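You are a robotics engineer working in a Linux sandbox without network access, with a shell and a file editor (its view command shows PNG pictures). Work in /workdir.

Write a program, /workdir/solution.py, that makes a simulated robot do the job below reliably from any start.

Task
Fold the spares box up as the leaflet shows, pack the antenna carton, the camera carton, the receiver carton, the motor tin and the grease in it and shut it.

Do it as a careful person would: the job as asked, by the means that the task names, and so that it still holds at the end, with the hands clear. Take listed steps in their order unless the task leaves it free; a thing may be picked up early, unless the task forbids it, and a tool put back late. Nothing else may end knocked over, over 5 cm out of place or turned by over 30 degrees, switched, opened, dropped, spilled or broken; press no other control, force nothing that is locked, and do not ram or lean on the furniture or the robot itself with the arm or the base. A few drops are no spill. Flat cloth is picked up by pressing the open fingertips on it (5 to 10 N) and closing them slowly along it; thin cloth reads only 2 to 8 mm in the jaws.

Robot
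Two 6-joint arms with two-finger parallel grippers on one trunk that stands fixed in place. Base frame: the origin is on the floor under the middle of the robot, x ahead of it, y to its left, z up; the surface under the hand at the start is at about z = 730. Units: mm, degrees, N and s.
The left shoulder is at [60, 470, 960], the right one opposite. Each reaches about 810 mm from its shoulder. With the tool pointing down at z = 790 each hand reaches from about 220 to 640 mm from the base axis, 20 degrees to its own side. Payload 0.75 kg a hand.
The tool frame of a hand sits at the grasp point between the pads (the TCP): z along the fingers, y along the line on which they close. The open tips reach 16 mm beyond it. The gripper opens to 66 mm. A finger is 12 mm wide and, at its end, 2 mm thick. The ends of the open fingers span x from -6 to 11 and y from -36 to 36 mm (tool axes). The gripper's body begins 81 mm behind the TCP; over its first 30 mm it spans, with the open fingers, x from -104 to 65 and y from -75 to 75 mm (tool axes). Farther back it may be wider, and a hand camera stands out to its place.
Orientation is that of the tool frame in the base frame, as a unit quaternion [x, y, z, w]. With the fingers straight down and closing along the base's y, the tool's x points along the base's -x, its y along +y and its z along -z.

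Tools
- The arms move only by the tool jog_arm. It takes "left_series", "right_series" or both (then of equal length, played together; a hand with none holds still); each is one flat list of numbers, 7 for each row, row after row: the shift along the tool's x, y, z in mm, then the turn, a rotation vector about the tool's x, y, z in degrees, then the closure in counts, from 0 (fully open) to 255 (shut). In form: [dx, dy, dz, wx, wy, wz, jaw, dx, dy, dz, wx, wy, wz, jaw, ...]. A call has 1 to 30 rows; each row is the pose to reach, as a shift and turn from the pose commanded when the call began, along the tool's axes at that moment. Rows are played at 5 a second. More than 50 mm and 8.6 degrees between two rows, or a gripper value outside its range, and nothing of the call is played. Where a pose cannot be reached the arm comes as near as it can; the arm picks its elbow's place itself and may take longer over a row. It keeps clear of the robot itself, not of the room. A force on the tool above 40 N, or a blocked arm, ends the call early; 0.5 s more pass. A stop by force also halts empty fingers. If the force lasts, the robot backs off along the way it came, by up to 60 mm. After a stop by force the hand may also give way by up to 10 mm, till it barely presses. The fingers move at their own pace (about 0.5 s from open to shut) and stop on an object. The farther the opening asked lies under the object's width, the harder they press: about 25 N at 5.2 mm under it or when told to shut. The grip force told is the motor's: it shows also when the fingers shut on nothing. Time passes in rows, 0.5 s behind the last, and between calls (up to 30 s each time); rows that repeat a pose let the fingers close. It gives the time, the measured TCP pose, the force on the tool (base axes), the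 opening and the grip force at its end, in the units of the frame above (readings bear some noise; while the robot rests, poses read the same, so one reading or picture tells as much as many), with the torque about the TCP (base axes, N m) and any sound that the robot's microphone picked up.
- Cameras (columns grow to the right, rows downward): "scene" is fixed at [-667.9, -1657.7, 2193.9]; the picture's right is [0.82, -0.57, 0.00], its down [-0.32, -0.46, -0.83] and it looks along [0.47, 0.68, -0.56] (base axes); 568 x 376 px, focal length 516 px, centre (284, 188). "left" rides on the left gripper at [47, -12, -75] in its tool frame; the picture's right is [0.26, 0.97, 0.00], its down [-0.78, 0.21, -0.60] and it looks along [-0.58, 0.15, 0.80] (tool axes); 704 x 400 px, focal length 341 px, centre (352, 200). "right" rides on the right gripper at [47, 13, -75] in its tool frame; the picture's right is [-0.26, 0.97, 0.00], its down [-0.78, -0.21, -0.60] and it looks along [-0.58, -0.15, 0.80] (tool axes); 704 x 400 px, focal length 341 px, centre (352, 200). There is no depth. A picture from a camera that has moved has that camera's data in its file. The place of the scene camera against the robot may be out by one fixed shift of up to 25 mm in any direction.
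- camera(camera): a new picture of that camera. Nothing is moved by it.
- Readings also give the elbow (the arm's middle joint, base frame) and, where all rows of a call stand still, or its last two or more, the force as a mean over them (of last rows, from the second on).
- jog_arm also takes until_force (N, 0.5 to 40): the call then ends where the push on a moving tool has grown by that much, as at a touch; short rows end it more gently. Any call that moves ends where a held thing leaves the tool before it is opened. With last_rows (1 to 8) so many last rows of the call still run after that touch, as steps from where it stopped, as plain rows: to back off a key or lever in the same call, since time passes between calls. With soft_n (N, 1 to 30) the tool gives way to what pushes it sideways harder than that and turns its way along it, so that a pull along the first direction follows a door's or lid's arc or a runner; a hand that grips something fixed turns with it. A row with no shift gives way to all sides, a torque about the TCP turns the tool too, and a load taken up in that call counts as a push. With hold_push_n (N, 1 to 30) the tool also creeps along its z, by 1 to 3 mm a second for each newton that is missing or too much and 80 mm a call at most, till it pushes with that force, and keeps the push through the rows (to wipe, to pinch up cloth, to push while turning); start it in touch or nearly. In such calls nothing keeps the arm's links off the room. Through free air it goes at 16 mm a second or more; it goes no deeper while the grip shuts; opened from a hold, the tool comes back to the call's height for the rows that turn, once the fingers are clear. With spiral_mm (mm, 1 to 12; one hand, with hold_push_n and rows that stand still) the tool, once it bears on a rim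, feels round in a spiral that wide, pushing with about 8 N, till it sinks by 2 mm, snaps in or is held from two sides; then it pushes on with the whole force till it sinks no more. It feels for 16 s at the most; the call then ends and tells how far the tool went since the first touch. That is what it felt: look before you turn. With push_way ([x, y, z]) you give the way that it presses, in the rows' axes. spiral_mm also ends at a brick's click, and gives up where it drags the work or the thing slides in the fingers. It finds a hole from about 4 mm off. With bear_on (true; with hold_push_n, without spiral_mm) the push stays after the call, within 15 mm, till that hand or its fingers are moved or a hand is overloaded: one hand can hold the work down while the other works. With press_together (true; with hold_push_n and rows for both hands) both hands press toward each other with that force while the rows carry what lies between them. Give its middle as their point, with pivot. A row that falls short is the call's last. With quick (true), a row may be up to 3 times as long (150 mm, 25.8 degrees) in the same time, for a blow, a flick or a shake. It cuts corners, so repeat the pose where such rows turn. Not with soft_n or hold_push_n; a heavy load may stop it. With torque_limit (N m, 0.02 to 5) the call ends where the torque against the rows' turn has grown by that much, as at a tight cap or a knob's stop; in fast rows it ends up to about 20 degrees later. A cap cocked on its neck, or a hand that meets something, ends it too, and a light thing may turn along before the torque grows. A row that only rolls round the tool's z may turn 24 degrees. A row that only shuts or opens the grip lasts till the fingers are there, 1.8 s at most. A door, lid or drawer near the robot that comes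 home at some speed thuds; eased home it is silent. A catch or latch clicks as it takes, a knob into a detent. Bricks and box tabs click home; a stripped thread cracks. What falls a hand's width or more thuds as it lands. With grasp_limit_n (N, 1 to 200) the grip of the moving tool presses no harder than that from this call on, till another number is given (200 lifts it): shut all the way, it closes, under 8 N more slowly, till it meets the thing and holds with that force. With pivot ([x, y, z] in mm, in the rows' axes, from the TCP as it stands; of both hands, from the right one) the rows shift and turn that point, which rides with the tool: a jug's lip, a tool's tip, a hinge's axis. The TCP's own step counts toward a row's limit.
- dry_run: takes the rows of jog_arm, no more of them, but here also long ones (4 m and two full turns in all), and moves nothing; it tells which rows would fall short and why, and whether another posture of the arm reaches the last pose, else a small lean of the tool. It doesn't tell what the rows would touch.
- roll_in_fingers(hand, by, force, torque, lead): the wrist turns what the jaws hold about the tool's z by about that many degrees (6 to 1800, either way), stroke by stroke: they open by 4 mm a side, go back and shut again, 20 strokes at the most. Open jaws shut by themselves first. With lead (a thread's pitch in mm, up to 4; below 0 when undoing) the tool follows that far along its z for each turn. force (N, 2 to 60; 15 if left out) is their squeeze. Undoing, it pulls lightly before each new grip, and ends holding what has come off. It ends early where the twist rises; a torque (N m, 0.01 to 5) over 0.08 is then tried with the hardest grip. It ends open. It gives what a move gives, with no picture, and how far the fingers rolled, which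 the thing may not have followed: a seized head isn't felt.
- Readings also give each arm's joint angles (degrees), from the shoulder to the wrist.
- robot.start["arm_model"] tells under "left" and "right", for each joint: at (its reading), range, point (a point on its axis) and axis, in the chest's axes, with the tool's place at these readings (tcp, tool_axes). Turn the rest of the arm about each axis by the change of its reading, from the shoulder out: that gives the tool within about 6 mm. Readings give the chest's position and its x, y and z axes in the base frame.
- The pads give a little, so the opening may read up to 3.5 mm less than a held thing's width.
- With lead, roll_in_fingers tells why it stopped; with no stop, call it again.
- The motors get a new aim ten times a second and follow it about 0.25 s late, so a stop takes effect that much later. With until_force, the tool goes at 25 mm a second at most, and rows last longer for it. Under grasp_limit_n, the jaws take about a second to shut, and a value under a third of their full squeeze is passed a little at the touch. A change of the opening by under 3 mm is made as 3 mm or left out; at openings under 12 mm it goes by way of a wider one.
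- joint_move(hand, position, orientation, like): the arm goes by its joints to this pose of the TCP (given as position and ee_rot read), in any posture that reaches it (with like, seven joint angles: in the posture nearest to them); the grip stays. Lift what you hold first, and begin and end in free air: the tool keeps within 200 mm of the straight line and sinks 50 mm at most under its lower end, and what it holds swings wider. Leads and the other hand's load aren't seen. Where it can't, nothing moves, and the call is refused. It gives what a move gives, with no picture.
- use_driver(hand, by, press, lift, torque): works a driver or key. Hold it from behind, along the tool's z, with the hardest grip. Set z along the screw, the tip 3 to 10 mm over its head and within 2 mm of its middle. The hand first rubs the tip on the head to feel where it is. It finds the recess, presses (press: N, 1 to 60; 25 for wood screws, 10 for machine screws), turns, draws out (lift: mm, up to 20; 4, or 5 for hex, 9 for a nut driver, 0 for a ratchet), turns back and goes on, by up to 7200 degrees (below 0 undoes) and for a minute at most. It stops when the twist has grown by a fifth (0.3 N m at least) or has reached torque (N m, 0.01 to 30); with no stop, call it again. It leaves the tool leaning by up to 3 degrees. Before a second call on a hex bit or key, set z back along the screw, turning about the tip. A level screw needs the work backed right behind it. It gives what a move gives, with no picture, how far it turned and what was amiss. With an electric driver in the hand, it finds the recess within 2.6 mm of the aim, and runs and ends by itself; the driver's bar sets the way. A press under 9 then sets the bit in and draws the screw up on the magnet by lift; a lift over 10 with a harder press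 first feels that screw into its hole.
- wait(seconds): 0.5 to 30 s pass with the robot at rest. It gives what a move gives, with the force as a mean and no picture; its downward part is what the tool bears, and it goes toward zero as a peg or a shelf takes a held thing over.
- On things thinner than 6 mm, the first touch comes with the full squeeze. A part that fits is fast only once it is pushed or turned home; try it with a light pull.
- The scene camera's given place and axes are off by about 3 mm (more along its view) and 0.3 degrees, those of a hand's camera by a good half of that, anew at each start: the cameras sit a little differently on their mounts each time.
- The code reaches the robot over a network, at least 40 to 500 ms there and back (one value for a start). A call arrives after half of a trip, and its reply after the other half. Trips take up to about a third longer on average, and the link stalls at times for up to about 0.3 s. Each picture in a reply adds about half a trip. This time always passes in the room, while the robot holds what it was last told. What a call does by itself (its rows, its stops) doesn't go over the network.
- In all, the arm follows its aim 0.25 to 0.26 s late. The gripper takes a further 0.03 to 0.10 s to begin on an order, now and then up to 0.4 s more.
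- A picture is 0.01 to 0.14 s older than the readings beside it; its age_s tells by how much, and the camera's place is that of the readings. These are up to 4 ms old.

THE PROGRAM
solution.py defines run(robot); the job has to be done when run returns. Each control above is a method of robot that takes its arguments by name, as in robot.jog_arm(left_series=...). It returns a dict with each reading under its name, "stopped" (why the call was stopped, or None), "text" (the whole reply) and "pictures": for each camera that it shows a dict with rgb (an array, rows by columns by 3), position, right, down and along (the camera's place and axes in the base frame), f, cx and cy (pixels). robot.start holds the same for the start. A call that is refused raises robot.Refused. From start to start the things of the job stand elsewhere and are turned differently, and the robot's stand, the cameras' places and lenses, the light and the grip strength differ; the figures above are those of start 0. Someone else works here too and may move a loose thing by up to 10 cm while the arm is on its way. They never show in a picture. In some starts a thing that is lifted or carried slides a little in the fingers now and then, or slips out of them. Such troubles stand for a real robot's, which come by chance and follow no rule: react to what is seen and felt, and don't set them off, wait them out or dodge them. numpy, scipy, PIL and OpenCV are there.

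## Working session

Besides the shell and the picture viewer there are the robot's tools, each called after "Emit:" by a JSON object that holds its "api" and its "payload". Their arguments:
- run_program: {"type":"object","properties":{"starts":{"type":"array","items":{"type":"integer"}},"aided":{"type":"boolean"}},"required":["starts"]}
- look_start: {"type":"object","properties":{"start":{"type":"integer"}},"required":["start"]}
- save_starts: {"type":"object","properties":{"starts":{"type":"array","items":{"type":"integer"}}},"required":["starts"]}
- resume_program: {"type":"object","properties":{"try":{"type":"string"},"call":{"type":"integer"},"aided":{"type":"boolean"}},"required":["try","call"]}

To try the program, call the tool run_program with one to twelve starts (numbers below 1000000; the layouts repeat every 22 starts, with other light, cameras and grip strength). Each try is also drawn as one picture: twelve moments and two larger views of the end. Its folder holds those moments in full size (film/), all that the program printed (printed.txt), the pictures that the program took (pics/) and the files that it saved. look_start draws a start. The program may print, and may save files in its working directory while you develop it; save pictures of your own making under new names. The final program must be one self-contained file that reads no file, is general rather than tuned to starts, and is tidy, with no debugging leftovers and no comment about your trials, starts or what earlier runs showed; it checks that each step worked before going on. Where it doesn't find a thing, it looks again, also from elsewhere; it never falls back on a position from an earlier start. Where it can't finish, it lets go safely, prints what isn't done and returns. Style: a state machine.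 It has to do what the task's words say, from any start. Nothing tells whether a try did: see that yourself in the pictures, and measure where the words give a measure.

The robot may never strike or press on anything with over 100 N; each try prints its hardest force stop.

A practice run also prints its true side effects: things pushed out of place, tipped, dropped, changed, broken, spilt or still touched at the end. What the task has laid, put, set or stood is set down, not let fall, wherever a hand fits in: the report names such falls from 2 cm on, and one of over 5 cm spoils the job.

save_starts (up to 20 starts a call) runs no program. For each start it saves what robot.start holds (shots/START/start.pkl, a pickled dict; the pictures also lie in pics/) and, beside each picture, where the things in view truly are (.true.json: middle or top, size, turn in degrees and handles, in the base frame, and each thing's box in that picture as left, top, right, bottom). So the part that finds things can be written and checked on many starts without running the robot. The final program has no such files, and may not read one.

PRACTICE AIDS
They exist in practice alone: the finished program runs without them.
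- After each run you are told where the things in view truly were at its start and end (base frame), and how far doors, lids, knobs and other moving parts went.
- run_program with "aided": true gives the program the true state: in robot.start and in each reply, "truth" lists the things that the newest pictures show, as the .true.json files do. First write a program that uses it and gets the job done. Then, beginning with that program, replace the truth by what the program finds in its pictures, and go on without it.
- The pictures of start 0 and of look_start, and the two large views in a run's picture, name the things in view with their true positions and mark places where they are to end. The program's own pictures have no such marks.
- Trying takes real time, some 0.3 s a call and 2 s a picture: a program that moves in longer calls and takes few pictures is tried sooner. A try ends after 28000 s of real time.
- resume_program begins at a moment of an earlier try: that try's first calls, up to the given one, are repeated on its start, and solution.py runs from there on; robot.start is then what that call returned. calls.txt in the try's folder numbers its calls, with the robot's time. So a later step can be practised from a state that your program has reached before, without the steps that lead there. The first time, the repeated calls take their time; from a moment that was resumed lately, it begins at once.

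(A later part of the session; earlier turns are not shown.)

```bash
cd /workdir && cat src/2_vis.py
```

```text
# ---------------------------------------------------------------------------------------------------- the card

CARD = 3.0
SIDE_V, EAR_U, WING_V, WING_U = 86.0, 58.0, 80.5, 174.0
FRONT_U, BACK_U, LID_U, FLAP_U = 61.5, 62.0, 107.3, 220.0
WALL, WALL_TOP = 45.0, 7.6


def card_panels():
    """For each panel: its parent, a point and the direction of its crease, and its outline on the flat card."""
    def strip(u0, u1, v):
        return [(u0, -v), (u1, -v), (u1, v), (u0, v)]

    panels = {
        "base": (None, (0, 0), (1, 0), strip(-FRONT_U, BACK_U, 86.5)),
        "front wall": ("base", (-FRONT_U, 0), (0, 1), strip(-106.5, -FRONT_U, 87.5)),
        "wall top": ("front wall", (-106.5, 0), (0, 1), strip(-114.1, -106.5, 84.3)),
        "inner wall": ("wall top", (-114.1, 0), (0, 1), strip(-158.4, -114.1, 83)),
        "back wall": ("base", (BACK_U, 0), (0, -1), strip(BACK_U, LID_U, 87.4)),
        "lid": ("back wall", (LID_U, 0), (0, -1), strip(LID_U, FLAP_U, 83.2)),
        "flap": ("lid", (FLAP_U, 0), (0, -1), [(FLAP_U, -77.6), (256.8, -65.8), (256.8, 65.8), (FLAP_U, 77.6)])}
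    for name, s in SIGN.items():
        for part, parent, point, axis, outline in (
                ("side", "base", (0, s * SIDE_V), (s, 0), [(-59.6, 86), (59.6, 86), (59.6, 132), (-59.6, 132)]),
                ("front ear", name + " side", (-EAR_U, 0), (0, 1),
                 [(-118.5, 89.8), (-58, 89.8), (-58, 130.1), (-98.5, 130.1), (-118.5, 120.1)]),
                ("back ear", name + " side", (EAR_U, 0), (0, -1),
                 [(58, 89.8), (110.3, 89.8), (110.3, 120.1), (90.3, 130.1), (58, 130.1)]),
                ("wing", "lid", (0, s * WING_V), (s, 0), [(213.7, 82), (198.8, 119.5), (154, 119.5), (138.6, 112),
                                                          (125.4, 102.4), (116.7, 93.8), (112.3, 87.3), (110.6, 82)]),
                ("tab", "inner wall", (0, 0), (0, 1), [(-161, 30), (-158.4, 30), (-158.4, 63), (-161, 63)])):
            panels[f"{name} {part}"] = (parent, point, axis, [(u, s * v) for u, v in outline])
    return panels


class Card:
    """The hinged model of the card, with sample points along all its edges."""

    def __init__(self):
        self.panels = card_panels()
        self.corners, samples = [], []
        for index, (*_, outline) in enumerate(self.panels.values()):
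            outline = np.array(outline, float)
            self.corners.append(np.array([(*point, z) for point in outline for z in (0, CARD)]))
            for a, b in zip(outline, np.roll(outline, -1, 0)):
                length = np.linalg.norm(b - a)
                count = int(length / 4)
                samples += [(index, *(a + (b - a) * (k + 0.5) / count), z, *(b - a) / length, 0)
                            for k in range(count) for z in (0, CARD)]
        samples = np.array(samples)
        self.owner, self.points, self.tangents = samples[:, 0].astype(int), samples[:, 1:4], samples[:, 4:]

    def frames(self, pose, angles):
        frames = {None: pose}
        for name, (parent, point, axis, _) in self.panels.items():
            frames[name] = frames[parent]
            if angles.get(name):
                crease = np.array([*point, CARD / 2])
                frames[name] = frames[parent] @ frame(crease, np.multiply([*axis, 0], angles[name])) @ frame(-crease)
        return np.array([frames[name] for name in self.panels])

    def solids(self, pose, angles):
        return [apply(panel, corners) for panel, corners in zip(self.frames(pose, angles), self.corners)]

    def samples(self, pose, angles, chosen=slice(None)):
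        frames = self.frames(pose, angles)[self.owner[chosen]]
        return (np.einsum("nij,nj->ni", frames[:, :3, :3], self.points[chosen]) + frames[:, :3, 3],
                np.einsum("nij,nj->ni", frames[:, :3, :3], self.tangents[chosen]))


MODEL = Card()
CONTENTS = block((-46, 56), (-74, 74), (CARD, 25))


# ---------------------------------------------------------------------------------------------------- pictures

def fill_hull(mask, points, value):
    cv2.fillConvexPoly(mask, cv2.convexHull(np.round(points * 8).astype(np.int32)), value, shift=3)


class View:
    """What a camera sees from one place, past the solids that block it."""

    def __init__(self, camera, lens, blockers):
        self.camera, self.to_camera = camera, inverse(camera)
        self.focal, self.centre, self.shape = lens
        self.free = cv2.erode(1 - self.silhouette(blockers), np.ones((11, 11), np.uint8))

    def pixels(self, points):
        seen = apply(self.to_camera, points)
        return self.centre + self.focal * seen[..., :2] / np.maximum(seen[..., 2:], 1.0)

    def silhouette(self, solids):
        mask, near = np.zeros(self.shape, np.uint8), 3.0
        for solid in solids:
            seen = apply(self.to_camera, solid)
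            front, behind = seen[seen[:, 2] > near], seen[seen[:, 2] <= near]
            if len(front):
                cuts = [a + (b - a) * (a[2] - near) / (a[2] - b[2]) for b in behind for a in front]
                front = np.vstack([front, *cuts])
                fill_hull(mask, self.centre + self.focal * front[:, :2] / front[:, 2:], 1)
        return mask

    @staticmethod
    def sample(image, pixels, method=cv2.INTER_LINEAR):
        pixels = pixels.astype(np.float32)
        return cv2.remap(image, pixels[..., 0], pixels[..., 1], method, borderValue=0)

    def plan(self, image, centre, half, cell, height):
        """The image redrawn on a level square round this point; rows run along x, columns along y."""
        steps = np.arange(-half, half + 1) * cell
        x, y = np.meshgrid(centre[0] + steps, centre[1] + steps, indexing="ij")
        return self.sample(image, self.pixels(np.stack([x, y, np.full_like(x, height)], -1)))

    def cast(self, points, height):
        """Where the rays from the camera through these points meet a level plane."""
        eye = self.camera[:3, 3]
        return (eye + (points - eye) * (eye[2] - height) / np.maximum(eye[2] - points[..., 2:], 1e-3))[..., :2]

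    def ground(self, pixel, height):
        return self.cast(apply(self.camera, [*(np.subtract(pixel, self.centre) / self.focal), 1]), height)

    def outline(self, pose, angles):
        """The model's samples that lie on its visible silhouette: indices, pixels and outward normals."""
        points, tangents = MODEL.samples(pose, angles)
        pixels = self.pixels(points)
        along = self.pixels(points + tangents) - pixels
        normals = along[:, ::-1] * (1, -1) / (np.linalg.norm(along, axis=1, keepdims=True) + 1e-9)
        across = pixels[:, None] + normals[:, None] * np.array([-4, -2.5, -1.3, 0, 1.3, 2.5, 4])[:, None]
        inside = self.sample(self.silhouette(MODEL.solids(pose, angles)), across, cv2.INTER_NEAREST)
        outward = inside[:, :2].all(1) & ~inside[:, 4:].any(1)
        inward = inside[:, 5:].all(1) & ~inside[:, :3].any(1)
        normals[inward] *= -1
        chosen = np.flatnonzero((outward | inward) & self.sample(self.free, across, cv2.INTER_NEAREST).all(1))
        return chosen, pixels[chosen], normals[chosen]

    def slopes(self, pose, angles, loose, outline):
        """How far the outline moves outward for each shift and turn of the box and for each loose crease."""
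        chosen, pixels, normals = outline
        nudged = [(pose @ frame(*np.split(step, 2)), angles) for step in np.eye(6) * 0.01]
        nudged += [(pose, {**angles, name: angles[name] + 0.01}) for name in loose]
        return np.array([((self.pixels(MODEL.samples(*state, chosen)[0]) - pixels) * normals).sum(1) / 0.01
                         for state in nudged]).T


class Picture(View):
    """A view with its image, split into brightness and two colour ratios that shading does not change."""

    def __init__(self, camera, lens, blockers, rgb, white):
        super().__init__(camera, lens, blockers)
        logs = np.log(cv2.GaussianBlur(rgb.astype(np.float32), (0, 0), 0.7) + 4)
        self.light = logs.mean(2)
        warm, green = logs[..., 0] - logs[..., 2], logs[..., 1] - (logs[..., 0] + logs[..., 2]) / 2
        if white is None:
            lit = (self.free > 0) & (self.light > np.log(35))
            white = np.percentile(warm[lit], 20) + 0.01, np.median(green[lit & (warm < np.percentile(warm[lit], 30))])
        self.white, self.warm, self.green = white, warm - white[0], green - white[1]
        self.usable = self.free * ((self.warm < 1.0) & (self.warm > -0.3) & (np.abs(self.green - 0.02) < 0.16))
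        self.card = (np.clip((self.warm - 0.2) / 0.1, -1, 1) * self.usable).astype(np.float32)

    def edges(self, pixels, normals, radius):
        """Distance along each normal to the card's edge, NaN where none shows."""
        pitch = max(0.5, radius / 16)
        width = max(3, round(3 / pitch))
        half = int(radius / pitch) + width + 1
        steps = np.arange(-half, half + 1) * pitch
        across = pixels[:, None] + normals[:, None] * steps[:, None]
        warm = np.cumsum(np.pad(np.clip(self.sample(self.warm, across), -0.1, 0.5), ((0, 0), (1, 0))), 1)
        bad = np.cumsum(np.pad(self.sample(self.usable, across, cv2.INTER_NEAREST) == 0, ((0, 0), (1, 0))), 1)
        i = np.arange(width, len(steps) - width)
        inner, outer = (warm[:, i] - warm[:, i - width]) / width, (warm[:, i + width + 1] - warm[:, i + 1]) / width
        drop = inner - outer
        valid = (bad[:, i + width + 1] == bad[:, i - width]) & (inner > 0.17) & (outer < 0.27) & (drop > 0.13)
        before, peak, after = drop[:, :-2], drop[:, 1:-1], drop[:, 2:]
        valid, offsets = valid[:, 1:-1] & (peak >= before) & (peak >= after), steps[i[1:-1]]
        best = np.arange(len(pixels)), np.argmax(valid * peak * (1 - 0.35 * (offsets / offsets[-1]) ** 2), 1)
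        vertex = 0.5 * (before - after)[best] / np.minimum((before - 2 * peak + after)[best], -1e-4)
        return np.where(valid[best], offsets[best[1]] + pitch * vertex, np.nan)

    def overlap(self, pose, angles):
        """Card pixels less other pixels that the model covers."""
        return float(np.sum(self.card * self.silhouette(MODEL.solids(pose, angles))))

    def agreement(self, pose, angles):
        """The share of the model's silhouette, and of the card next to it, on which model and picture agree."""
        shape = self.silhouette(MODEL.solids(pose, angles))
        near = cv2.dilate(shape, np.ones((41, 41), np.uint8))
        contents = self.silhouette([apply(pose, CONTENTS)] if angles["front wall"] > 80 > angles["back wall"] else [])
        card, other = self.card > 0.5, (self.card < -0.5) & (contents == 0)
        return np.sum(card * shape) / max(np.sum(card * near) + np.sum(other * shape), 1)

    def match(self, evidence, solids, around, reach, cell, height, yaws):
        """The place and yaw near a point at which the solids' silhouette covers the most evidence."""
        shadows = [[self.cast(apply(on_table(*around, yaw), solid), height) - around for solid in solids] for yaw in yaws]
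        size = int(max(np.abs(part).max() for shadow in shadows for part in shadow) / cell) + 2
        slide = int(reach / cell)
        plan = self.plan(evidence, around, size + slide, cell, height)
        best = -np.inf, None
        for yaw, shadow in zip(yaws, shadows):
            template = np.zeros((2 * size + 1,) * 2, np.float32)
            for part in shadow:
                fill_hull(template, part[:, ::-1] / cell + size, 1.0)
            _, score, _, (column, row) = cv2.minMaxLoc(cv2.matchTemplate(plan, template, cv2.TM_CCORR))
            if score > best[0]:
                best = score, on_table(*(np.subtract((row, column), slide) * cell + around), yaw)
        return best[1]


# --------------------------------------------------------------------------------------------- finding the box

Fit = namedtuple("Fit", "pose angles information found share")
Measured = namedtuple("Measured", "trust pose angles picture")
CALIBRATED, UNCALIBRATED = (30, 30, 1.0, 0.25, 0.25, 10), (40, 40, 15, 4, 4, 10)


def align(picture, pose, angles, loose, spread, radii=(24, 12, 6, 3, 3)):
    """Fits the box's pose and its loose creases to the card's edges in a picture."""
    prior = 1 / np.r_[spread, np.full(len(loose), 5.0)] ** 2
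    change = np.zeros(len(prior))
    fit = Fit(pose, angles, np.zeros((6, 6)), 0, 0.0)
    for radius in radii:
        outline = picture.outline(fit.pose, fit.angles)
        if len(outline[0]) < 30:
            return fit._replace(found=0, share=0.0)
        offsets = picture.edges(*outline[1:], radius)
        seen = ~np.isnan(offsets)
        slopes, offsets = picture.slopes(fit.pose, fit.angles, loose, outline)[seen], offsets[seen]
        step = np.zeros(len(prior))
        for shrink in (4, 6, 8, 10):
            scale = max(0.6, radius / shrink)
            weighted = slopes.T * 0.25 / (scale ** 2 + (offsets - slopes @ step) ** 2)
            step = np.linalg.solve(weighted @ slopes + np.diag(prior), weighted @ offsets - prior * change)
        change += step
        found = int(np.sum(np.abs(offsets - slopes @ step) < 1.5))
        fit = Fit(fit.pose @ frame(step[:3], step[3:6]),
                  {**fit.angles, **{name: fit.angles[name] + d for name, d in zip(loose, step[6:])}},
                  (weighted @ slopes)[:6, :6], found, found / len(seen))
    return fit


def search(picture, angles, yaws):
    """The rough pose of the box, wherever it is in the picture."""
    solids = MODEL.solids(np.eye(4), angles)
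    pose = picture.match(picture.card, solids, picture.ground(picture.centre, TABLE), 260, 5.0, TABLE, yaws)
    return picture.match(picture.card, solids, pose[:2, 3], 20, 3.0, TABLE, yaw_of(pose) + np.arange(-8, 9, 2))


def measure(picture, pose, guesses, moved):
    """The best fit from several guesses of the crease angles, and its trust; the moved creases are searched widely."""
    def scan(place, angles):
        for name in moved:
            tries = [{**angles, name: angles[name] + d} for d in range(-30, 31, 3)]
            angles = max(tries, key=lambda a, now=angles[name]: picture.overlap(place, a) - 6 * abs(a[name] - now))
        return angles

    fits = []
    for angles in guesses:
        loose = [name for name, angle in angles.items() if angle or name in moved]
        place = align(picture, pose, angles, [], CALIBRATED, (30, 16, 8, 4)).pose
        place = on_table(*place[:2, 3], yaw_of(place))
        fits.append(align(picture, place, scan(place, angles), loose, CALIBRATED, (10, 6, 4, 3, 3)))
    best = max(fits, key=lambda fit: picture.overlap(fit.pose, fit.angles) + 70 * (fit is fits[0]))
    trust = picture.agreement(best.pose, best.angles) * (best.found > 50 and best.share > 0.5)
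    return Measured(trust, on_table(*best.pose[:2, 3], yaw_of(best.pose)), best.angles, picture)


Sighting = namedtuple("Sighting", "name joints mount box_in_camera information")


def calibrate(arms, sightings, box):
    """Fits both arms' errors and the flat card's place to all sightings. Returns that place and the worst misfit."""
    count = len(Arm.SPREAD)
    first = dict(zip(arms, (3, 3 + count)))
    values = np.r_[box[:2, 3], yaw_of(box), *(arm.errors for arm in arms.values())]
    prior = np.r_[np.zeros(3), np.tile(Arm.SPREAD, 2) ** -2.0]

    def misfit(sighting, x):
        errors = x[first[sighting.name]:][:count]
        camera = arms[sighting.name].camera(sighting.joints, sighting.mount, errors)
        return step_between(camera @ sighting.box_in_camera, on_table(*x[:3]))

    floor = np.diag([.3, .3, .3, .05, .05, .05]) ** 2
    weights = [s.information @ np.linalg.inv(np.eye(6) + floor @ s.information) for s in sightings]
    for _ in range(3):
        matrix, gradient = np.diag(prior + 1e-6), prior * values
        for sighting, weight in zip(sightings, weights):
            now, slopes = misfit(sighting, values), np.zeros((6, len(values)))
            for i in (0, 1, 2, *range(first[sighting.name], first[sighting.name] + count)):
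                slopes[:, i] = (misfit(sighting, values + 0.01 * (np.arange(len(values)) == i)) - now) / 0.01
            matrix, gradient = matrix + slopes.T @ weight @ slopes, gradient + slopes.T @ weight @ now
        values = values - np.linalg.solve(matrix, gradient)
    for name, arm in arms.items():
        arm.errors = values[first[name]:][:count]
    return on_table(*values[:3]), max(misfit(s, values) @ w @ misfit(s, values) for s, w in zip(sightings, weights))


# ------------------------------------------------------------------------------------------ finding the spares

@dataclass(frozen=True)
class Spare:
    name: str
    size: tuple    # length, width between the jaws, and height
    colour: tuple  # hue in the plane of the two colour ratios, its tolerance, least strength; the tin has none
    hand: str
    slot: tuple    # u and v in the box, where its length runs along u
    behind: tuple = ()  # its neighbours there along u
    beside: tuple = ()  # and along v

    @property
    def round(self):
        return self.size[0] == self.size[1]

    def solid(self, bottom=0.0):
        length, width, height = self.size
        if self.round:
            return np.array([(*ray(a) * width / 2, z) for a in range(0, 360, 15) for z in (bottom, height)])
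        return block((-length / 2, length / 2), (-width / 2, width / 2), (bottom, height))


ANTENNA = Spare("antenna carton", (92, 24, 20), (-22, 11, 0.62), "right", (5, 53))
CAMERA = Spare("camera carton", (38, 46, 21), (186, 32, 0.24), "left", (-25, -42))
RECEIVER = Spare("receiver carton", (56, 34, 18), (95, 32, 0.24), "left", (-16, 12), beside=(ANTENNA, CAMERA))
TIN = Spare("motor tin", (46, 46, 22), None, "right", (25, -42), behind=(CAMERA,))
GREASE = Spare("grease", (36, 36, 20), (21, 7, 0.7), "right", (38, 12), behind=(RECEIVER,), beside=(ANTENNA, TIN))
SPARES = ANTENNA, CAMERA, RECEIVER, TIN, GREASE


def find_coloured(picture, spare, floor):
    """Pose of a carton, or of the jar by its lid, standing this high over the table; None if it is not in full view."""
    hue, tolerance, strength = spare.colour
    off_hue = np.abs((np.degrees(np.arctan2(picture.green, picture.warm)) - hue + 180) % 360 - 180)
    mask = picture.free * ((np.hypot(picture.warm, picture.green) > strength) & (off_hue < tolerance))
    for operation, size in ((cv2.MORPH_OPEN, 3), (cv2.MORPH_CLOSE, 5)):
        mask = cv2.morphologyEx(mask, operation, np.ones((size, size), np.uint8))
    blobs = sorted(cv2.findContours(mask, cv2.RETR_EXTERNAL, cv2.CHAIN_APPROX_SIMPLE)[0], key=cv2.contourArea)
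    solid = spare.solid(spare.size[2] - 7 if spare.round else 0) + (0, 0, floor)
    top = TABLE + floor + spare.size[2]
    for blob in blobs[:-4:-1]:
        if cv2.contourArea(blob) < 120:
            break
        hull = np.zeros(picture.shape, np.uint8)
        cv2.fillConvexPoly(hull, cv2.convexHull(blob), 1)
        evidence = ((2.0 * hull - 1) * picture.free).astype(np.float32)
        pose = on_table(*picture.ground(np.argwhere(hull).mean(0)[::-1], top - spare.size[2] / 3))
        if np.linalg.norm(pose[:3, 3] - picture.camera[:3, 3]) > 2 * (picture.camera[2, 3] - TABLE):
            continue
        for reach, cell, yaws in ((20, 1.5, np.arange(0, 180, 6)), (4, 0.6, np.arange(-5, 6))):
            pose = picture.match(evidence, [solid], pose[:2, 3], reach, cell, top, [0] if spare.round else yaw_of(pose) + yaws)
        shape = picture.silhouette([apply(pose, solid)])
        area = cv2.contourArea(cv2.convexHull(picture.pixels(apply(pose, solid)).astype(np.float32)))
        if np.sum(shape * picture.free) > 0.88 * area and np.sum(shape & hull) > 0.7 * np.sum((shape | hull) * picture.free):
            return raised(pose, floor)
    return None


def find_tin(picture, spare, floor):
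    """Pose of the tin, by its lid: evenly grey, with a dark label whose middle is light with lettering."""
    def mean(image, mask):
        return cv2.filter2D(image, -1, mask.astype(np.float32) / mask.sum())

    top = TABLE + floor + spare.size[2]
    centre, half = picture.ground(picture.centre, top), int(0.8 * (picture.camera[2, 3] - top))
    light = picture.plan(picture.light, centre, half, 1.0, top)
    grey = (picture.free * (np.hypot(picture.warm, picture.green) < 0.3)).astype(np.float32)
    cells = np.moveaxis(np.mgrid[-19:20, -19:20], 0, -1)
    disc = np.linalg.norm(cells, axis=2) <= 19.5
    clean = mean(picture.plan(grey, centre, half, 1.0, top), disc) > 0.9
    best = 0.22, None, None
    for angle in range(0, 180, 9):
        along, across = np.abs(cells @ ray(angle)), cells @ ray(angle + 90)
        metal, text = disc & (np.abs(across) > 9), (along < 14) & (np.abs(across) < 2.8)
        lid = mean(light, metal)
        border = np.maximum(*(mean(light, (along < 15) & (np.abs(across - side) < 0.9)) for side in (-5.3, 5.3)))
        mottle = np.sqrt(np.maximum(mean(light ** 2, metal) - lid ** 2, 0))
        _, score, _, cell = cv2.minMaxLoc((np.minimum(lid, mean(light, text)) - border - 2 * mottle) * clean)
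        if score > best[0]:
            best = score, centre + cell[::-1] - half, (along > 16.5) | (np.abs(across) > 6.8) | text
    _, place, bright = best
    if place is None:
        return None
    likeness = cv2.matchTemplate(picture.plan(picture.light, place, 25, 1.0, top), bright.astype(np.float32),
                                 cv2.TM_CCOEFF_NORMED, mask=disc.astype(np.float32))
    return raised(on_table(*(place + cv2.minMaxLoc(likeness)[3][::-1] - 6)), floor)


def find_spare(picture, spare, floor=0.0):
    return (find_coloured if spare.colour else find_tin)(picture, spare, floor)


def clutter(picture):
    """The pixels that show an edge or a colour, and so anything but smooth, grey table."""
    light = cv2.GaussianBlur(picture.light, (0, 0), 1.0)
    slope = np.hypot(cv2.Sobel(light, cv2.CV_32F, 1, 0), cv2.Sobel(light, cv2.CV_32F, 0, 1)) / 8
    marked = (slope > 0.028) | (np.hypot(picture.warm, picture.green) > 0.3)
    return cv2.dilate((marked * picture.free).astype(np.uint8), np.ones((5, 5), np.uint8))


def bare_table(pictures, centre, half, cell):
    """A plan of where the pictures show table and nothing else."""
    seen, busy = False, False
    for picture in pictures:
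        seen = seen | (picture.plan(picture.free, centre, half, cell, TABLE) > 0)
        busy = busy | (picture.plan(clutter(picture), centre, half, cell, TABLE) > 0)
    return (seen & ~busy).astype(np.uint8)
```

```bash
cd /workdir && sed -n 1,396p src/3_box.py
```

```text
class Cameras:
    """Points the hand cameras and takes their pictures."""

    ATTITUDES = ((15, 0), (15, 15), (30, 0), (30, 15), (0, 0), (0, 15), (-15, 15), (-15, 30), (-30, 30))

    def __init__(self, rig):
        self.rig, self.white = rig, {}
        self.mounts = {name: self.mount(name, rig.robot.start["pictures"][name]) for name in SIGN}

    def mount(self, name, shot):
        axes = Rotation.from_matrix(np.column_stack([shot["right"], shot["down"], shot["along"]]))
        return inverse(self.rig.hands[name].reading) @ frame(shot["position"], axes.as_rotvec(degrees=True))

    def viewpoint(self, name, target, height, yaw=0, attitudes=ATTITUDES):
        """A tool pose, this high over the table, from which the target (x, y) is in the middle of the picture."""
        arm = self.rig.hands[name].arm
        for tilt, lean in attitudes:
            pose = rx(-SIGN[name] * lean) @ rz(SIGN[name] * yaw) @ ry(tilt) @ DOWN
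            along, eye = (pose @ self.mounts[name])[:3, 2:].T
            pose[:3, 3] = (*target[:2], TABLE) - eye + along * (height + eye[2]) / along[2]
            lowest = apply(pose, np.vstack(HAND_SOLIDS + finger_solids(66)))[:, 2].min()
            if pose[0, 3] > 180 and lowest > TABLE + 50 and arm.room([pose, raised(pose, -25)]) > 10:
                return pose
        return None

    def take(self, name):
        shot = self.rig.call("camera", camera=name)["pictures"][name]
        hand, other = self.rig.hands[name], self.rig.hands[OTHER[name]]
        self.mounts[name] = self.mount(name, shot)
        blockers = [apply(hand.pose, solid) for solid in finger_solids(hand.gap)]
        blockers += [apply(other.pose, solid) for solid in finger_solids(other.gap) + HAND_SOLIDS]
        blockers.append(block((0, STAND_FRONT), (-560, 560), (STAND_BOTTOM, STAND_TOP)))
        lens = shot["f"], np.array([shot["cx"], shot["cy"]]) - 0.5, shot["rgb"].shape[:2]
        picture = Picture(hand.arm.camera(hand.joints, self.mounts[name]), lens, blockers, shot["rgb"], self.white.get(name))
        self.white[name] = picture.white
        return picture

    def look(self, name, target, height=190, yaw=0, attitudes=ATTITUDES):
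        """A picture of a place on the table; None if the hand cannot get it into view."""
        pose = self.viewpoint(name, target, height, yaw, attitudes)
        if pose is None:
            return None
        self.rig.play({name: self.rig.route(name, Way(pose, 66), 130)}, step=35, turn=8, dwell=1, free=True)
        return self.take(name)


# ------------------------------------------------------------------------------------------------ folding the box

SIDES_PLACE, ENDS_PLACE = on_table(324, 0, 0), on_table(330, -62, 90)
WINGS_PLACE, PACKING_PLACE = on_table(470, 0, 180), on_table(330, -28, 90)
HEM = ("front wall", "wall top", "inner wall")
LID = ("back wall", "lid", "flap")


def over_panels(*panels, behind=0.0):
    """The point (y, z) reached from a crease along panels given as (fold, length), and so far behind the last."""
    angles = np.cumsum([fold for fold, _ in panels])
    along = sum(length * ray(angle) for angle, (_, length) in zip(angles, panels))
    return (0, CARD / 2) + along - behind * ray(angles[-1] + 90)


class Box:
    """What is known of the box, and the ways to measure, move and hold it."""

    # Where a hand looks from to calibrate its arm: u of the target, height, yaw, tilt and lean.
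    POSTURES = ((40, 280, 0, 15, 0), (130, 110, 0, -15, 30), (190, 100, -40, 0, 0), (-50, 110, -120, 0, 30),
                (-50, 110, 0, 30, 45), (60, 110, 160, 15, 45), (-50, 140, 160, 30, -10),
                (90, 150, -90, 15, 15), (120, 150, 110, 15, 30), (60, 170, 30, 30, 20))
    SURE, LIKELY = 0.94, 0.85

    def __init__(self, rig, cameras):
        self.rig, self.cameras = rig, cameras
        self.pose, self.folds = None, dict.fromkeys(list(MODEL.panels)[1:], 0.0)
        self.guesses, self.moved, self.picture = [], (), None
        self.watch, self.hold = ("left", 40, 0), None

    def find(self):
        """The flat card's rough pose, from the first place where a camera sees enough of it."""
        for name, target in (("left", (420, 90)), ("right", (420, 40)), ("left", (420, 260)), ("right", (420, -180))):
            self.rig.rest(OTHER[name])
            picture = self.cameras.look(name, target, 300)
            pose = search(picture, self.folds, range(-180, 180, 8))
            fit = align(picture, pose, self.folds, [], UNCALIBRATED)
            if fit.found > 100 and fit.share > 0.6:
                return on_table(*fit.pose[:2, 3], yaw_of(fit.pose))
        raise Trouble("the flat box is not to be seen")

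    def calibrate(self):
        """Measures the flat card from several postures of each arm, and fits the arms' errors to that."""
        arms = {name: hand.arm for name, hand in self.rig.hands.items()}
        pose, sightings = self.find(), []
        for name, hand in self.rig.hands.items():
            self.rig.rest(OTHER[name])
            earlier = len(sightings)
            for u, height, yaw, tilt, lean in self.POSTURES:
                if len(sightings) == earlier + 7:
                    break
                attitudes = [(tilt - less, lean + more) for less, more in product((0, 12, 24), (0, 12, 24))]
                picture = self.cameras.look(name, apply(pose, (u, 0, 0)), height, yaw, attitudes)
                if picture is None:
                    continue
                fit = align(picture, pose, self.folds, [], UNCALIBRATED, (40, 24, 12, 6, 3, 3))
                if fit.share < 0.85:
                    guess = search(picture, self.folds, yaw_of(pose) + np.arange(-16, 17, 8))
                    fit = max(fit, align(picture, guess, self.folds, [], UNCALIBRATED), key=lambda each: each.found)
                if fit.found > 50 and fit.share > 0.7:
                    sightings.append(Sighting(name, hand.joints, self.cameras.mounts[name],
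                                              inverse(picture.camera) @ fit.pose, fit.information))
                    pose, misfit = calibrate(arms, sightings, pose)
                    if misfit > 150:
                        raise Trouble("the box did not lie still")
            if len(sightings) < earlier + 5:
                raise Trouble(f"the {name} camera saw too little of the box")
        self.pose = pose

    def expect(self, *outcomes, certain=False):
        """Notes how the creases may stand next, likeliest first. Unless certain, they may also differ or stay as they are."""
        self.guesses = [{**self.folds, **outcome} for outcome in outcomes] + [self.folds] * (not certain)
        self.moved = () if certain else sorted({name for outcome in outcomes for name in outcome})

    def inspect(self):
        """Measures the box's pose and creases, if anything has touched it; searches if it is not where it was."""
        if not self.guesses:
            return
        name, u, v = self.watch
        place, results = self.pose, []
        for height, yaw, part in ((190, 0, 1), (260, -20, 0.5), (330, 15, 0), (220, 0, 0.6)):
            picture = self.cameras.look(name, apply(place, (u * part, v * part, 0)), height, yaw)
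            if picture is None:
                continue
            result = measure(picture, place, self.guesses, self.moved)
            for angles in self.guesses:
                if result.trust < self.SURE:
                    pose = search(picture, angles, yaw_of(place) + np.arange(-96, 97, 8))
                    creases = [crease for crease in angles if angles[crease] or crease in self.moved]
                    result = max(result, measure(picture, pose, [angles], creases), key=lambda each: each.trust)
            results.append(result)
            if result.trust > self.SURE and apart(result.pose, place)[0] < 45:
                break
            place = result.pose if result.trust > self.LIKELY else place
        else:
            results.sort(key=lambda each: each.trust)
        if not results or results[-1].trust < self.LIKELY:
            raise Trouble("the box does not look as it should")
        _, self.pose, self.folds, self.picture = results[-1]
        self.guesses, self.moved = [], ()

    def bench(self, name, u, v):
        """A hand's bench at a point of the box, with the box's axes that come nearest to the robot's."""
        return Bench(self.rig, name, self.pose @ at(u, v, 0) @ rz(-90 * round(yaw_of(self.pose) / 90)))

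    def is_at(self, place, slack=1):
        shift, turn = apart(self.pose, place)
        return shift < 9 * slack and turn < 4 * slack

    def let_go(self):
        if self.hold:
            self.hold = None
            self.guesses = self.guesses or [self.folds]
        self.rig.rest(*sorted(SIGN, key=lambda name: -self.rig.hands[name].pose[2, 3]))

    def bring(self, place):
        for _ in range(4):
            if self.is_at(place):
                return
            self.let_go()
            self.expect()
            walls = [name for name in SIGN if self.folds[name + " side"] > 70]
            if walls:
                self.carry(place, walls)
            else:
                self.drag(place)
            self.rig.rest(OTHER[self.watch[0]])
            self.inspect()
        if not self.is_at(place, 2):
            raise Trouble("the box cannot be moved to its place")

    def drag(self, place):
        """Slides the flat card with the fingertips of both hands."""
        poses, paths = glide(self.pose, place), {}
        for name, hand in self.rig.hands.items():
            choices = [[at(*apply(pose, (u, v * SIGN[name], CARD))) @ rx(-SIGN[name] * lean) @ DOWN @ FINGERTIPS
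                        for pose in poses] for (u, v), lean in product(((0, 108), (45, 75), (-35, 75)), (10, 20, 30, 38))]
            paths[name] = max(choices, key=lambda path, arm=hand.arm: min(arm.room(path, 0), 14))
        self.rig.drag(paths, 0)
        self.pose = place

    def carry(self, place, walls):
        """Takes the box by one of its standing sides and slides it."""
        poses = glide(self.pose, place)
        choices = [(name, [pose @ at(0, SIDE_V * SIGN[wall], 28) @ rz(turn) @ DOWN @ FINGERTIPS for pose in poses])
                   for name in SIGN for wall in walls for turn in (0, 180)]
        name, path = max(choices, key=lambda choice: self.rig.hands[choice[0]].arm.room(choice[1], 36))
        self.rig.go(name, Way(raised(path[0], 30), 36), clear=100)
        self.rig.play({name: [Way(path[0], 36)] + [Way(path[0], 0)] * 4}, step=10)
        if self.rig.hands[name].gap > 1.0:
            self.pose = place
            self.rig.play({name: [Way(pose, 0) for pose in path[1:]]}, step=15, turn=6)
        end = self.rig.hands[name].aim.pose
        self.rig.play({name: [Way(end, 30), Way(end, 30), Way(raised(end, 60), 30)]}, step=12)

    def prepare(self, place, worker, watch, hold):
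        """Has the box at its place, held by the other hand at (u, v, lean, force) and measured by the worker's camera."""
        self.watch = worker, *watch
        if self.hold == (worker, hold) and self.is_at(place, 2.5) and self.rig.hands[worker].sent_is_known:
            return
        self.bring(place)
        self.let_go()
        u, v, lean, force = hold
        bench = self.bench(OTHER[worker], u, v)
        self.hold = worker, hold
        self.expect()
        bench.go(bench.tips((0, 13), lean, 0))
        bench.play(bench.tips((0, CARD), lean, 0), bench.tips((0, CARD), lean, 0, (0, 7 - force)), step=4)
        bench.press([bench.tips((0, CARD), lean, 0, (0, -force - more)) for more in (-3.5, 0, 3.5)], force + 6)
        self.inspect()
        if apart(self.bench(OTHER[worker], u, v).pose, bench.pose)[0] > 12 or not self.is_at(place, 2.5):
            raise Trouble("the box has moved")


class Folder:
    """The folds. Card springs back, so each crease is taken well past the angle at which it is to stay."""

    def __init__(self, rig, box):
        self.rig, self.box = rig, box
        self.hem_place, self.pried = None, None

    def is_raised(self, panel):
        """Whether a panel needs no prying. A small angle in the picture counts only if a pry has just been tried."""
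        seen = self.box.folds[panel] > (15 if self.pried == panel else 70)
        self.pried = None if seen else panel
        return seen

    def pry(self, bench, reach, gap, lean, push, lift):
        """Slowly raises a flat panel by the friction of a finger pushed against its edge. Tells whether it came along."""
        holder = self.rig.hands[OTHER[bench.hand.name]]
        held, top = holder.aim, 42

        def push_on(keys, step):
            ways = [bench.outer(point, lean + more, gap, force) for point, more, force in keys]
            braces = [Way(held.pose, held.gap, held.force - np.multiply(way.force, (0.6, 0.6, 0))) for way in ways]
            self.rig.play({bench.hand.name: ways, holder.name: braces}, step=step)

        start = -reach - 9
        bench.go(bench.outer((start, 50), lean, gap), bench.outer((start, 6), lean, gap))
        bench.press([bench.outer((start, z), lean, gap) for z in (2.5, 0.5, -1.5, -3, -4.5)], 9)
        bench.pose = raised(bench.pose, np.clip(bench.outer_place()[1], -3, 2.5))
        bench.hand.aim = bench.outer((start, 0), lean, gap)
        push_on([((start + 3, 0), 0, (0, -2)), *(((-reach, 0), 0, (force, -3)) for force in (2, 4, 7, push))], 3)
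        edge = bench.outer_place()[0]
        bench.hand.aim = bench.outer((edge, 0), lean, gap, (push, -3))
        crease = np.array([edge + reach, 0])
        under = crease[0] > 10
        if not under:
            push_on([(crease + reach * ray(a), a / 4, lift * min(a / 20, 1) * ray(a + 90)
                      - push * np.interp(a, (25, 45), (1, 0.7)) * ray(a))
                     for a in top * np.linspace(0, 1, 14 + reach // 3) ** 1.25], 5)
        end, lean = bench.outer_place(), lean + (0 if under else top / 4)
        bench.hand.settle()
        push_on([(point, 0, (0, 0)) for point in (end, end + (-8, 2), (start - 6, end[1] + 2))], 8)
        return under or np.linalg.norm(end - crease - reach * ray(top)) < 6 + reach / 30

    def sweep(self, bench, reach, radii, top, force, leans, gaps):
        """Pushes a raised panel over from behind; the distance from its crease, the lean and the opening change on the way."""
        def way(angle, share=1):
            radius = np.interp(angle, (0, 30, 70, 140, 156), (reach - 2, reach - 9, radii[0], *radii))
            gap = np.interp(angle, (100, 150), gaps)
            push = share * force * np.interp(angle, (10, 90, 180), (0, 0.8, 1.3)) * ray(angle + 90)
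            y, z = over_panels((angle, radius), behind=1.5 if gap else 3.5)
            return bench.outer((y, max(z, 4)), np.interp(angle, (30, 110), leans), gap, push)

        free = min(top, 144)
        bench.go(bench.outer((-reach - 14, 22), leans[0], gaps[0]), bench.outer((-reach - 9, 4), leans[0], gaps[0]), clear=0)
        bench.play(*(way(angle) for angle in (*range(2, free, 6), free)), step=5, dwell=2)
        bench.press([way(angle) for angle in range(free + 4, top + 1, 4)], 25)
        clear = [bench.outer((-0.9 * reach, z), leans[1], gaps[0]) for z in (0.8 * reach, reach + 30)]
        bench.play(*(way(angle, 0) for angle in np.arange(min(top - 10, 150), top / 2, -12)), *clear, step=8)

    def side(self, name):
        box = self.box
        box.prepare(SIDES_PLACE, name, (20, 50 * SIGN[name]), (0, -30 * SIGN[name], 27, 15))
        bench, side = box.bench(name, 0, SIDE_V * SIGN[name]), name + " side"
        box.expect({side: 86, name + " front ear": -38, name + " back ear": -38}, {side: 30})
        if self.is_raised(side) or self.pry(bench, 46, 66, 10, 14, 4.5):
            self.sweep(bench, 46, (33, 36), 172, 4, (30, 26), (66, 14))

    def ear(self, name, which):
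        """Pinches an ear of a standing side from above and turns it inward."""
        box, end = self.box, 1 if which == "back" else -1
        box.prepare(SIDES_PLACE, name, (20, 50 * SIGN[name]), (0, -30 * SIGN[name], 27, 15))
        bench, ear = box.bench(name, end * EAR_U, SIDE_V * SIGN[name]), f"{name} {which} ear"
        side, start, top, rest = box.folds[name + " side"], box.folds[ear], 156, 85

        def pinch(angle, gap=0, height=27, side=84):
            place = at(0, 0, CARD / 2) @ rx(90 - side) @ rz(end * angle) @ at(end * 34, 0, height)
            return bench.way(place @ rz(90 - end * 90) @ DOWN @ FINGERTIPS, gap)

        box.expect({ear: 80})
        bench.go(pinch(start, 32, 75, side), pinch(start, 32, 52, side))
        bench.play(pinch(start, 32, 27, side), *[pinch(start, 0, 27, side)] * 4, step=10)
        if bench.hand.gap < 1:
            rest = start
        else:
            bench.play(*(pinch(angle) for angle in (*np.arange(start, top, 8), top)), turn=8, dwell=1)
            bench.play(*(pinch(angle) for angle in np.linspace(top, rest, 10)), turn=8)
        bench.play(*[pinch(rest, 20, 27, side)] * 3, pinch(rest, 20, 80, side), step=12)

    def flatten_back_ear(self, name):
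        """Squeezes a back ear against its side, so that it stays clear of the rising back wall. Tells if it was caught."""
        box = self.box
        box.prepare(SIDES_PLACE, name, (20, 50 * SIGN[name]), (0, -30 * SIGN[name], 27, 15))
        bench = box.bench(name, EAR_U, SIDE_V * SIGN[name])

        def finger(x, y, gap=66, height=24, lean=10):
            return bench.way(at(x, y, height) @ rx(lean) @ rz(180) @ DOWN @ FINGERTIPS @ at(0, gap / 2, 0), gap)

        box.expect({name + " back ear": 95})
        bench.go(finger(32, 24, height=80), finger(32, 24, height=52))
        bench.play(finger(30, 24), *(finger(*-38 * ray(angle) * (1, -1)) for angle in (55, 75, 95, 115, 135)),
                   finger(-28, 20, 40), finger(-28, 10, 16, lean=7), *[finger(-28, 4.5, 0, lean=4)] * 4, step=12)
        caught = bench.hand.gap > 3.5
        bench.play(*[finger(-28, 20, 30)] * 2, finger(-28, 20, 30, 85), step=12)
        return caught

    def find_hem_place(self):
        """A place for the box at which the flat front panel and the fingers behind it keep clear of other things."""
        (x, y), half, cell = ENDS_PLACE[:2, 3], 19, 4.0
        strip = x, y - 160
        self.box.let_go()
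        picture = self.box.cameras.look("right", strip, 280)
        marks = picture.plan(clutter(picture), strip, half, cell, TABLE + 20).sum(0)
        edge = strip[1] + cell * (np.flatnonzero(marks > 5).max(initial=0) - half)
        return on_table(x, np.clip(edge + 203, y, y + 90), yaw_of(ENDS_PLACE))

    def hem_bench(self, held_at=30):
        if self.hem_place is None:
            self.hem_place = self.find_hem_place()
        self.box.prepare(self.hem_place, "right", (-60, 0), (held_at, 0, 38, 17))
        return self.box.bench("right", -FRONT_U, 0)

    def raise_front(self):
        bench, front = self.hem_bench(), HEM[0]
        self.box.expect({front: 41}, {front: 12})
        if self.is_raised(front) or self.pry(bench, 97, 66, 10, 9, 3):
            self.sweep(bench, 97, (70, 70), 88, 2.5, (30, 22), (40, 40))

    def crease_wall_top(self):
        """Pinches the front panel just beyond the front wall and bends it there."""
        bench, start = self.hem_bench(), self.box.folds[HEM[0]]

        def pinch(front, top, gap=0, along=1):
            return bench.tips(over_panels((front, WALL), (top, along)), 90 - front - top, gap)

        self.box.expect(dict(zip(HEM, (30, 40, 0))))
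        bench.go(pinch(start, 0, 30, 85), pinch(start, 0, 30, 62))
        bench.play(pinch(start, 0, 30), *[pinch(start, 0)] * 4, step=10)
        if bench.hand.gap < 1:
            return bench.play(*[pinch(start, 0, 30)] * 2, pinch(start, 0, 30, 85), step=12)
        bench.play(*(pinch(*angles) for angles in tween([(start, 0), (14, 92)], 12)))
        return bench.play(pinch(31, 45), *[pinch(31, 45, 20)] * 2, pinch(31, 45, 20, 75))

    def roll_hem(self, bench):
        """Stands the front wall up and rolls the inner wall over the ears, till its tabs drag on the base."""
        def roll(front, top, inner, along, lean, gap, push, down, behind=2.5):
            point = over_panels((front, WALL), (top, WALL_TOP), (inner, along), behind=behind)
            return bench.inner(point, lean, gap, (push, -down))

        def shove(front, lean, behind=1.5):
            return bench.outer(over_panels((front, 38), behind=behind), lean, 46)

        start = [self.box.folds[name] for name in HEM]
        keys = [(*start, 26, 15, 54, 0, 0), (82, 55, 3, 26, 15, 54, 3, 0), (84, 75, 10, 26, 15, 54, 2, 5),
                (86, 80, 25, 27, 12, 52, 1, 8), (88, 82, 45, 30, 8, 46, 0, 6), (89, 85, 60, 35, 2, 36, 0, 3)]
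        self.box.expect(dict(zip(HEM, (50, 53, 45))), dict(zip(HEM, (45, 50, 10))))
        if start[2] < 30:
            bench.go(roll(*keys[0], 28).raised(60), roll(*keys[0], 28))
            bench.play(*(roll(*key) for key in tween(keys[:2], 5) + tween(keys[1:], 2)[1:]), step=8)
        else:
            bench.go(shove(start[0], 45, 25).raised(60), shove(start[0], 45, 25))
            bench.play(*(shove(*key) for key in tween([(start[0], 45), (88, 25)], 5)),
                       *(roll(*key) for key in ((88, 60, 55, 30, 12, 42, 0, 0), *keys[-2:])), step=8)

    def lock_hem(self):
        """Squeezes the hem shut and presses its tabs into their slots. Tells whether they clicked."""
        bench = self.hem_bench(48)

        def clamp(y, z, lean, gap, down=0):
            return bench.inner((y, z), lean, gap, (0, -down))

        self.roll_hem(bench)
        self.box.expect(dict(zip(HEM, (90, 90, 89))), dict(zip(HEM, (50, 53, 52))), certain=True)
        self.rig.heard = ""
        for _ in range(2):
            # Rocking the hand one way lifts the tabs over the base, rocking it back sets them into the slots.
```

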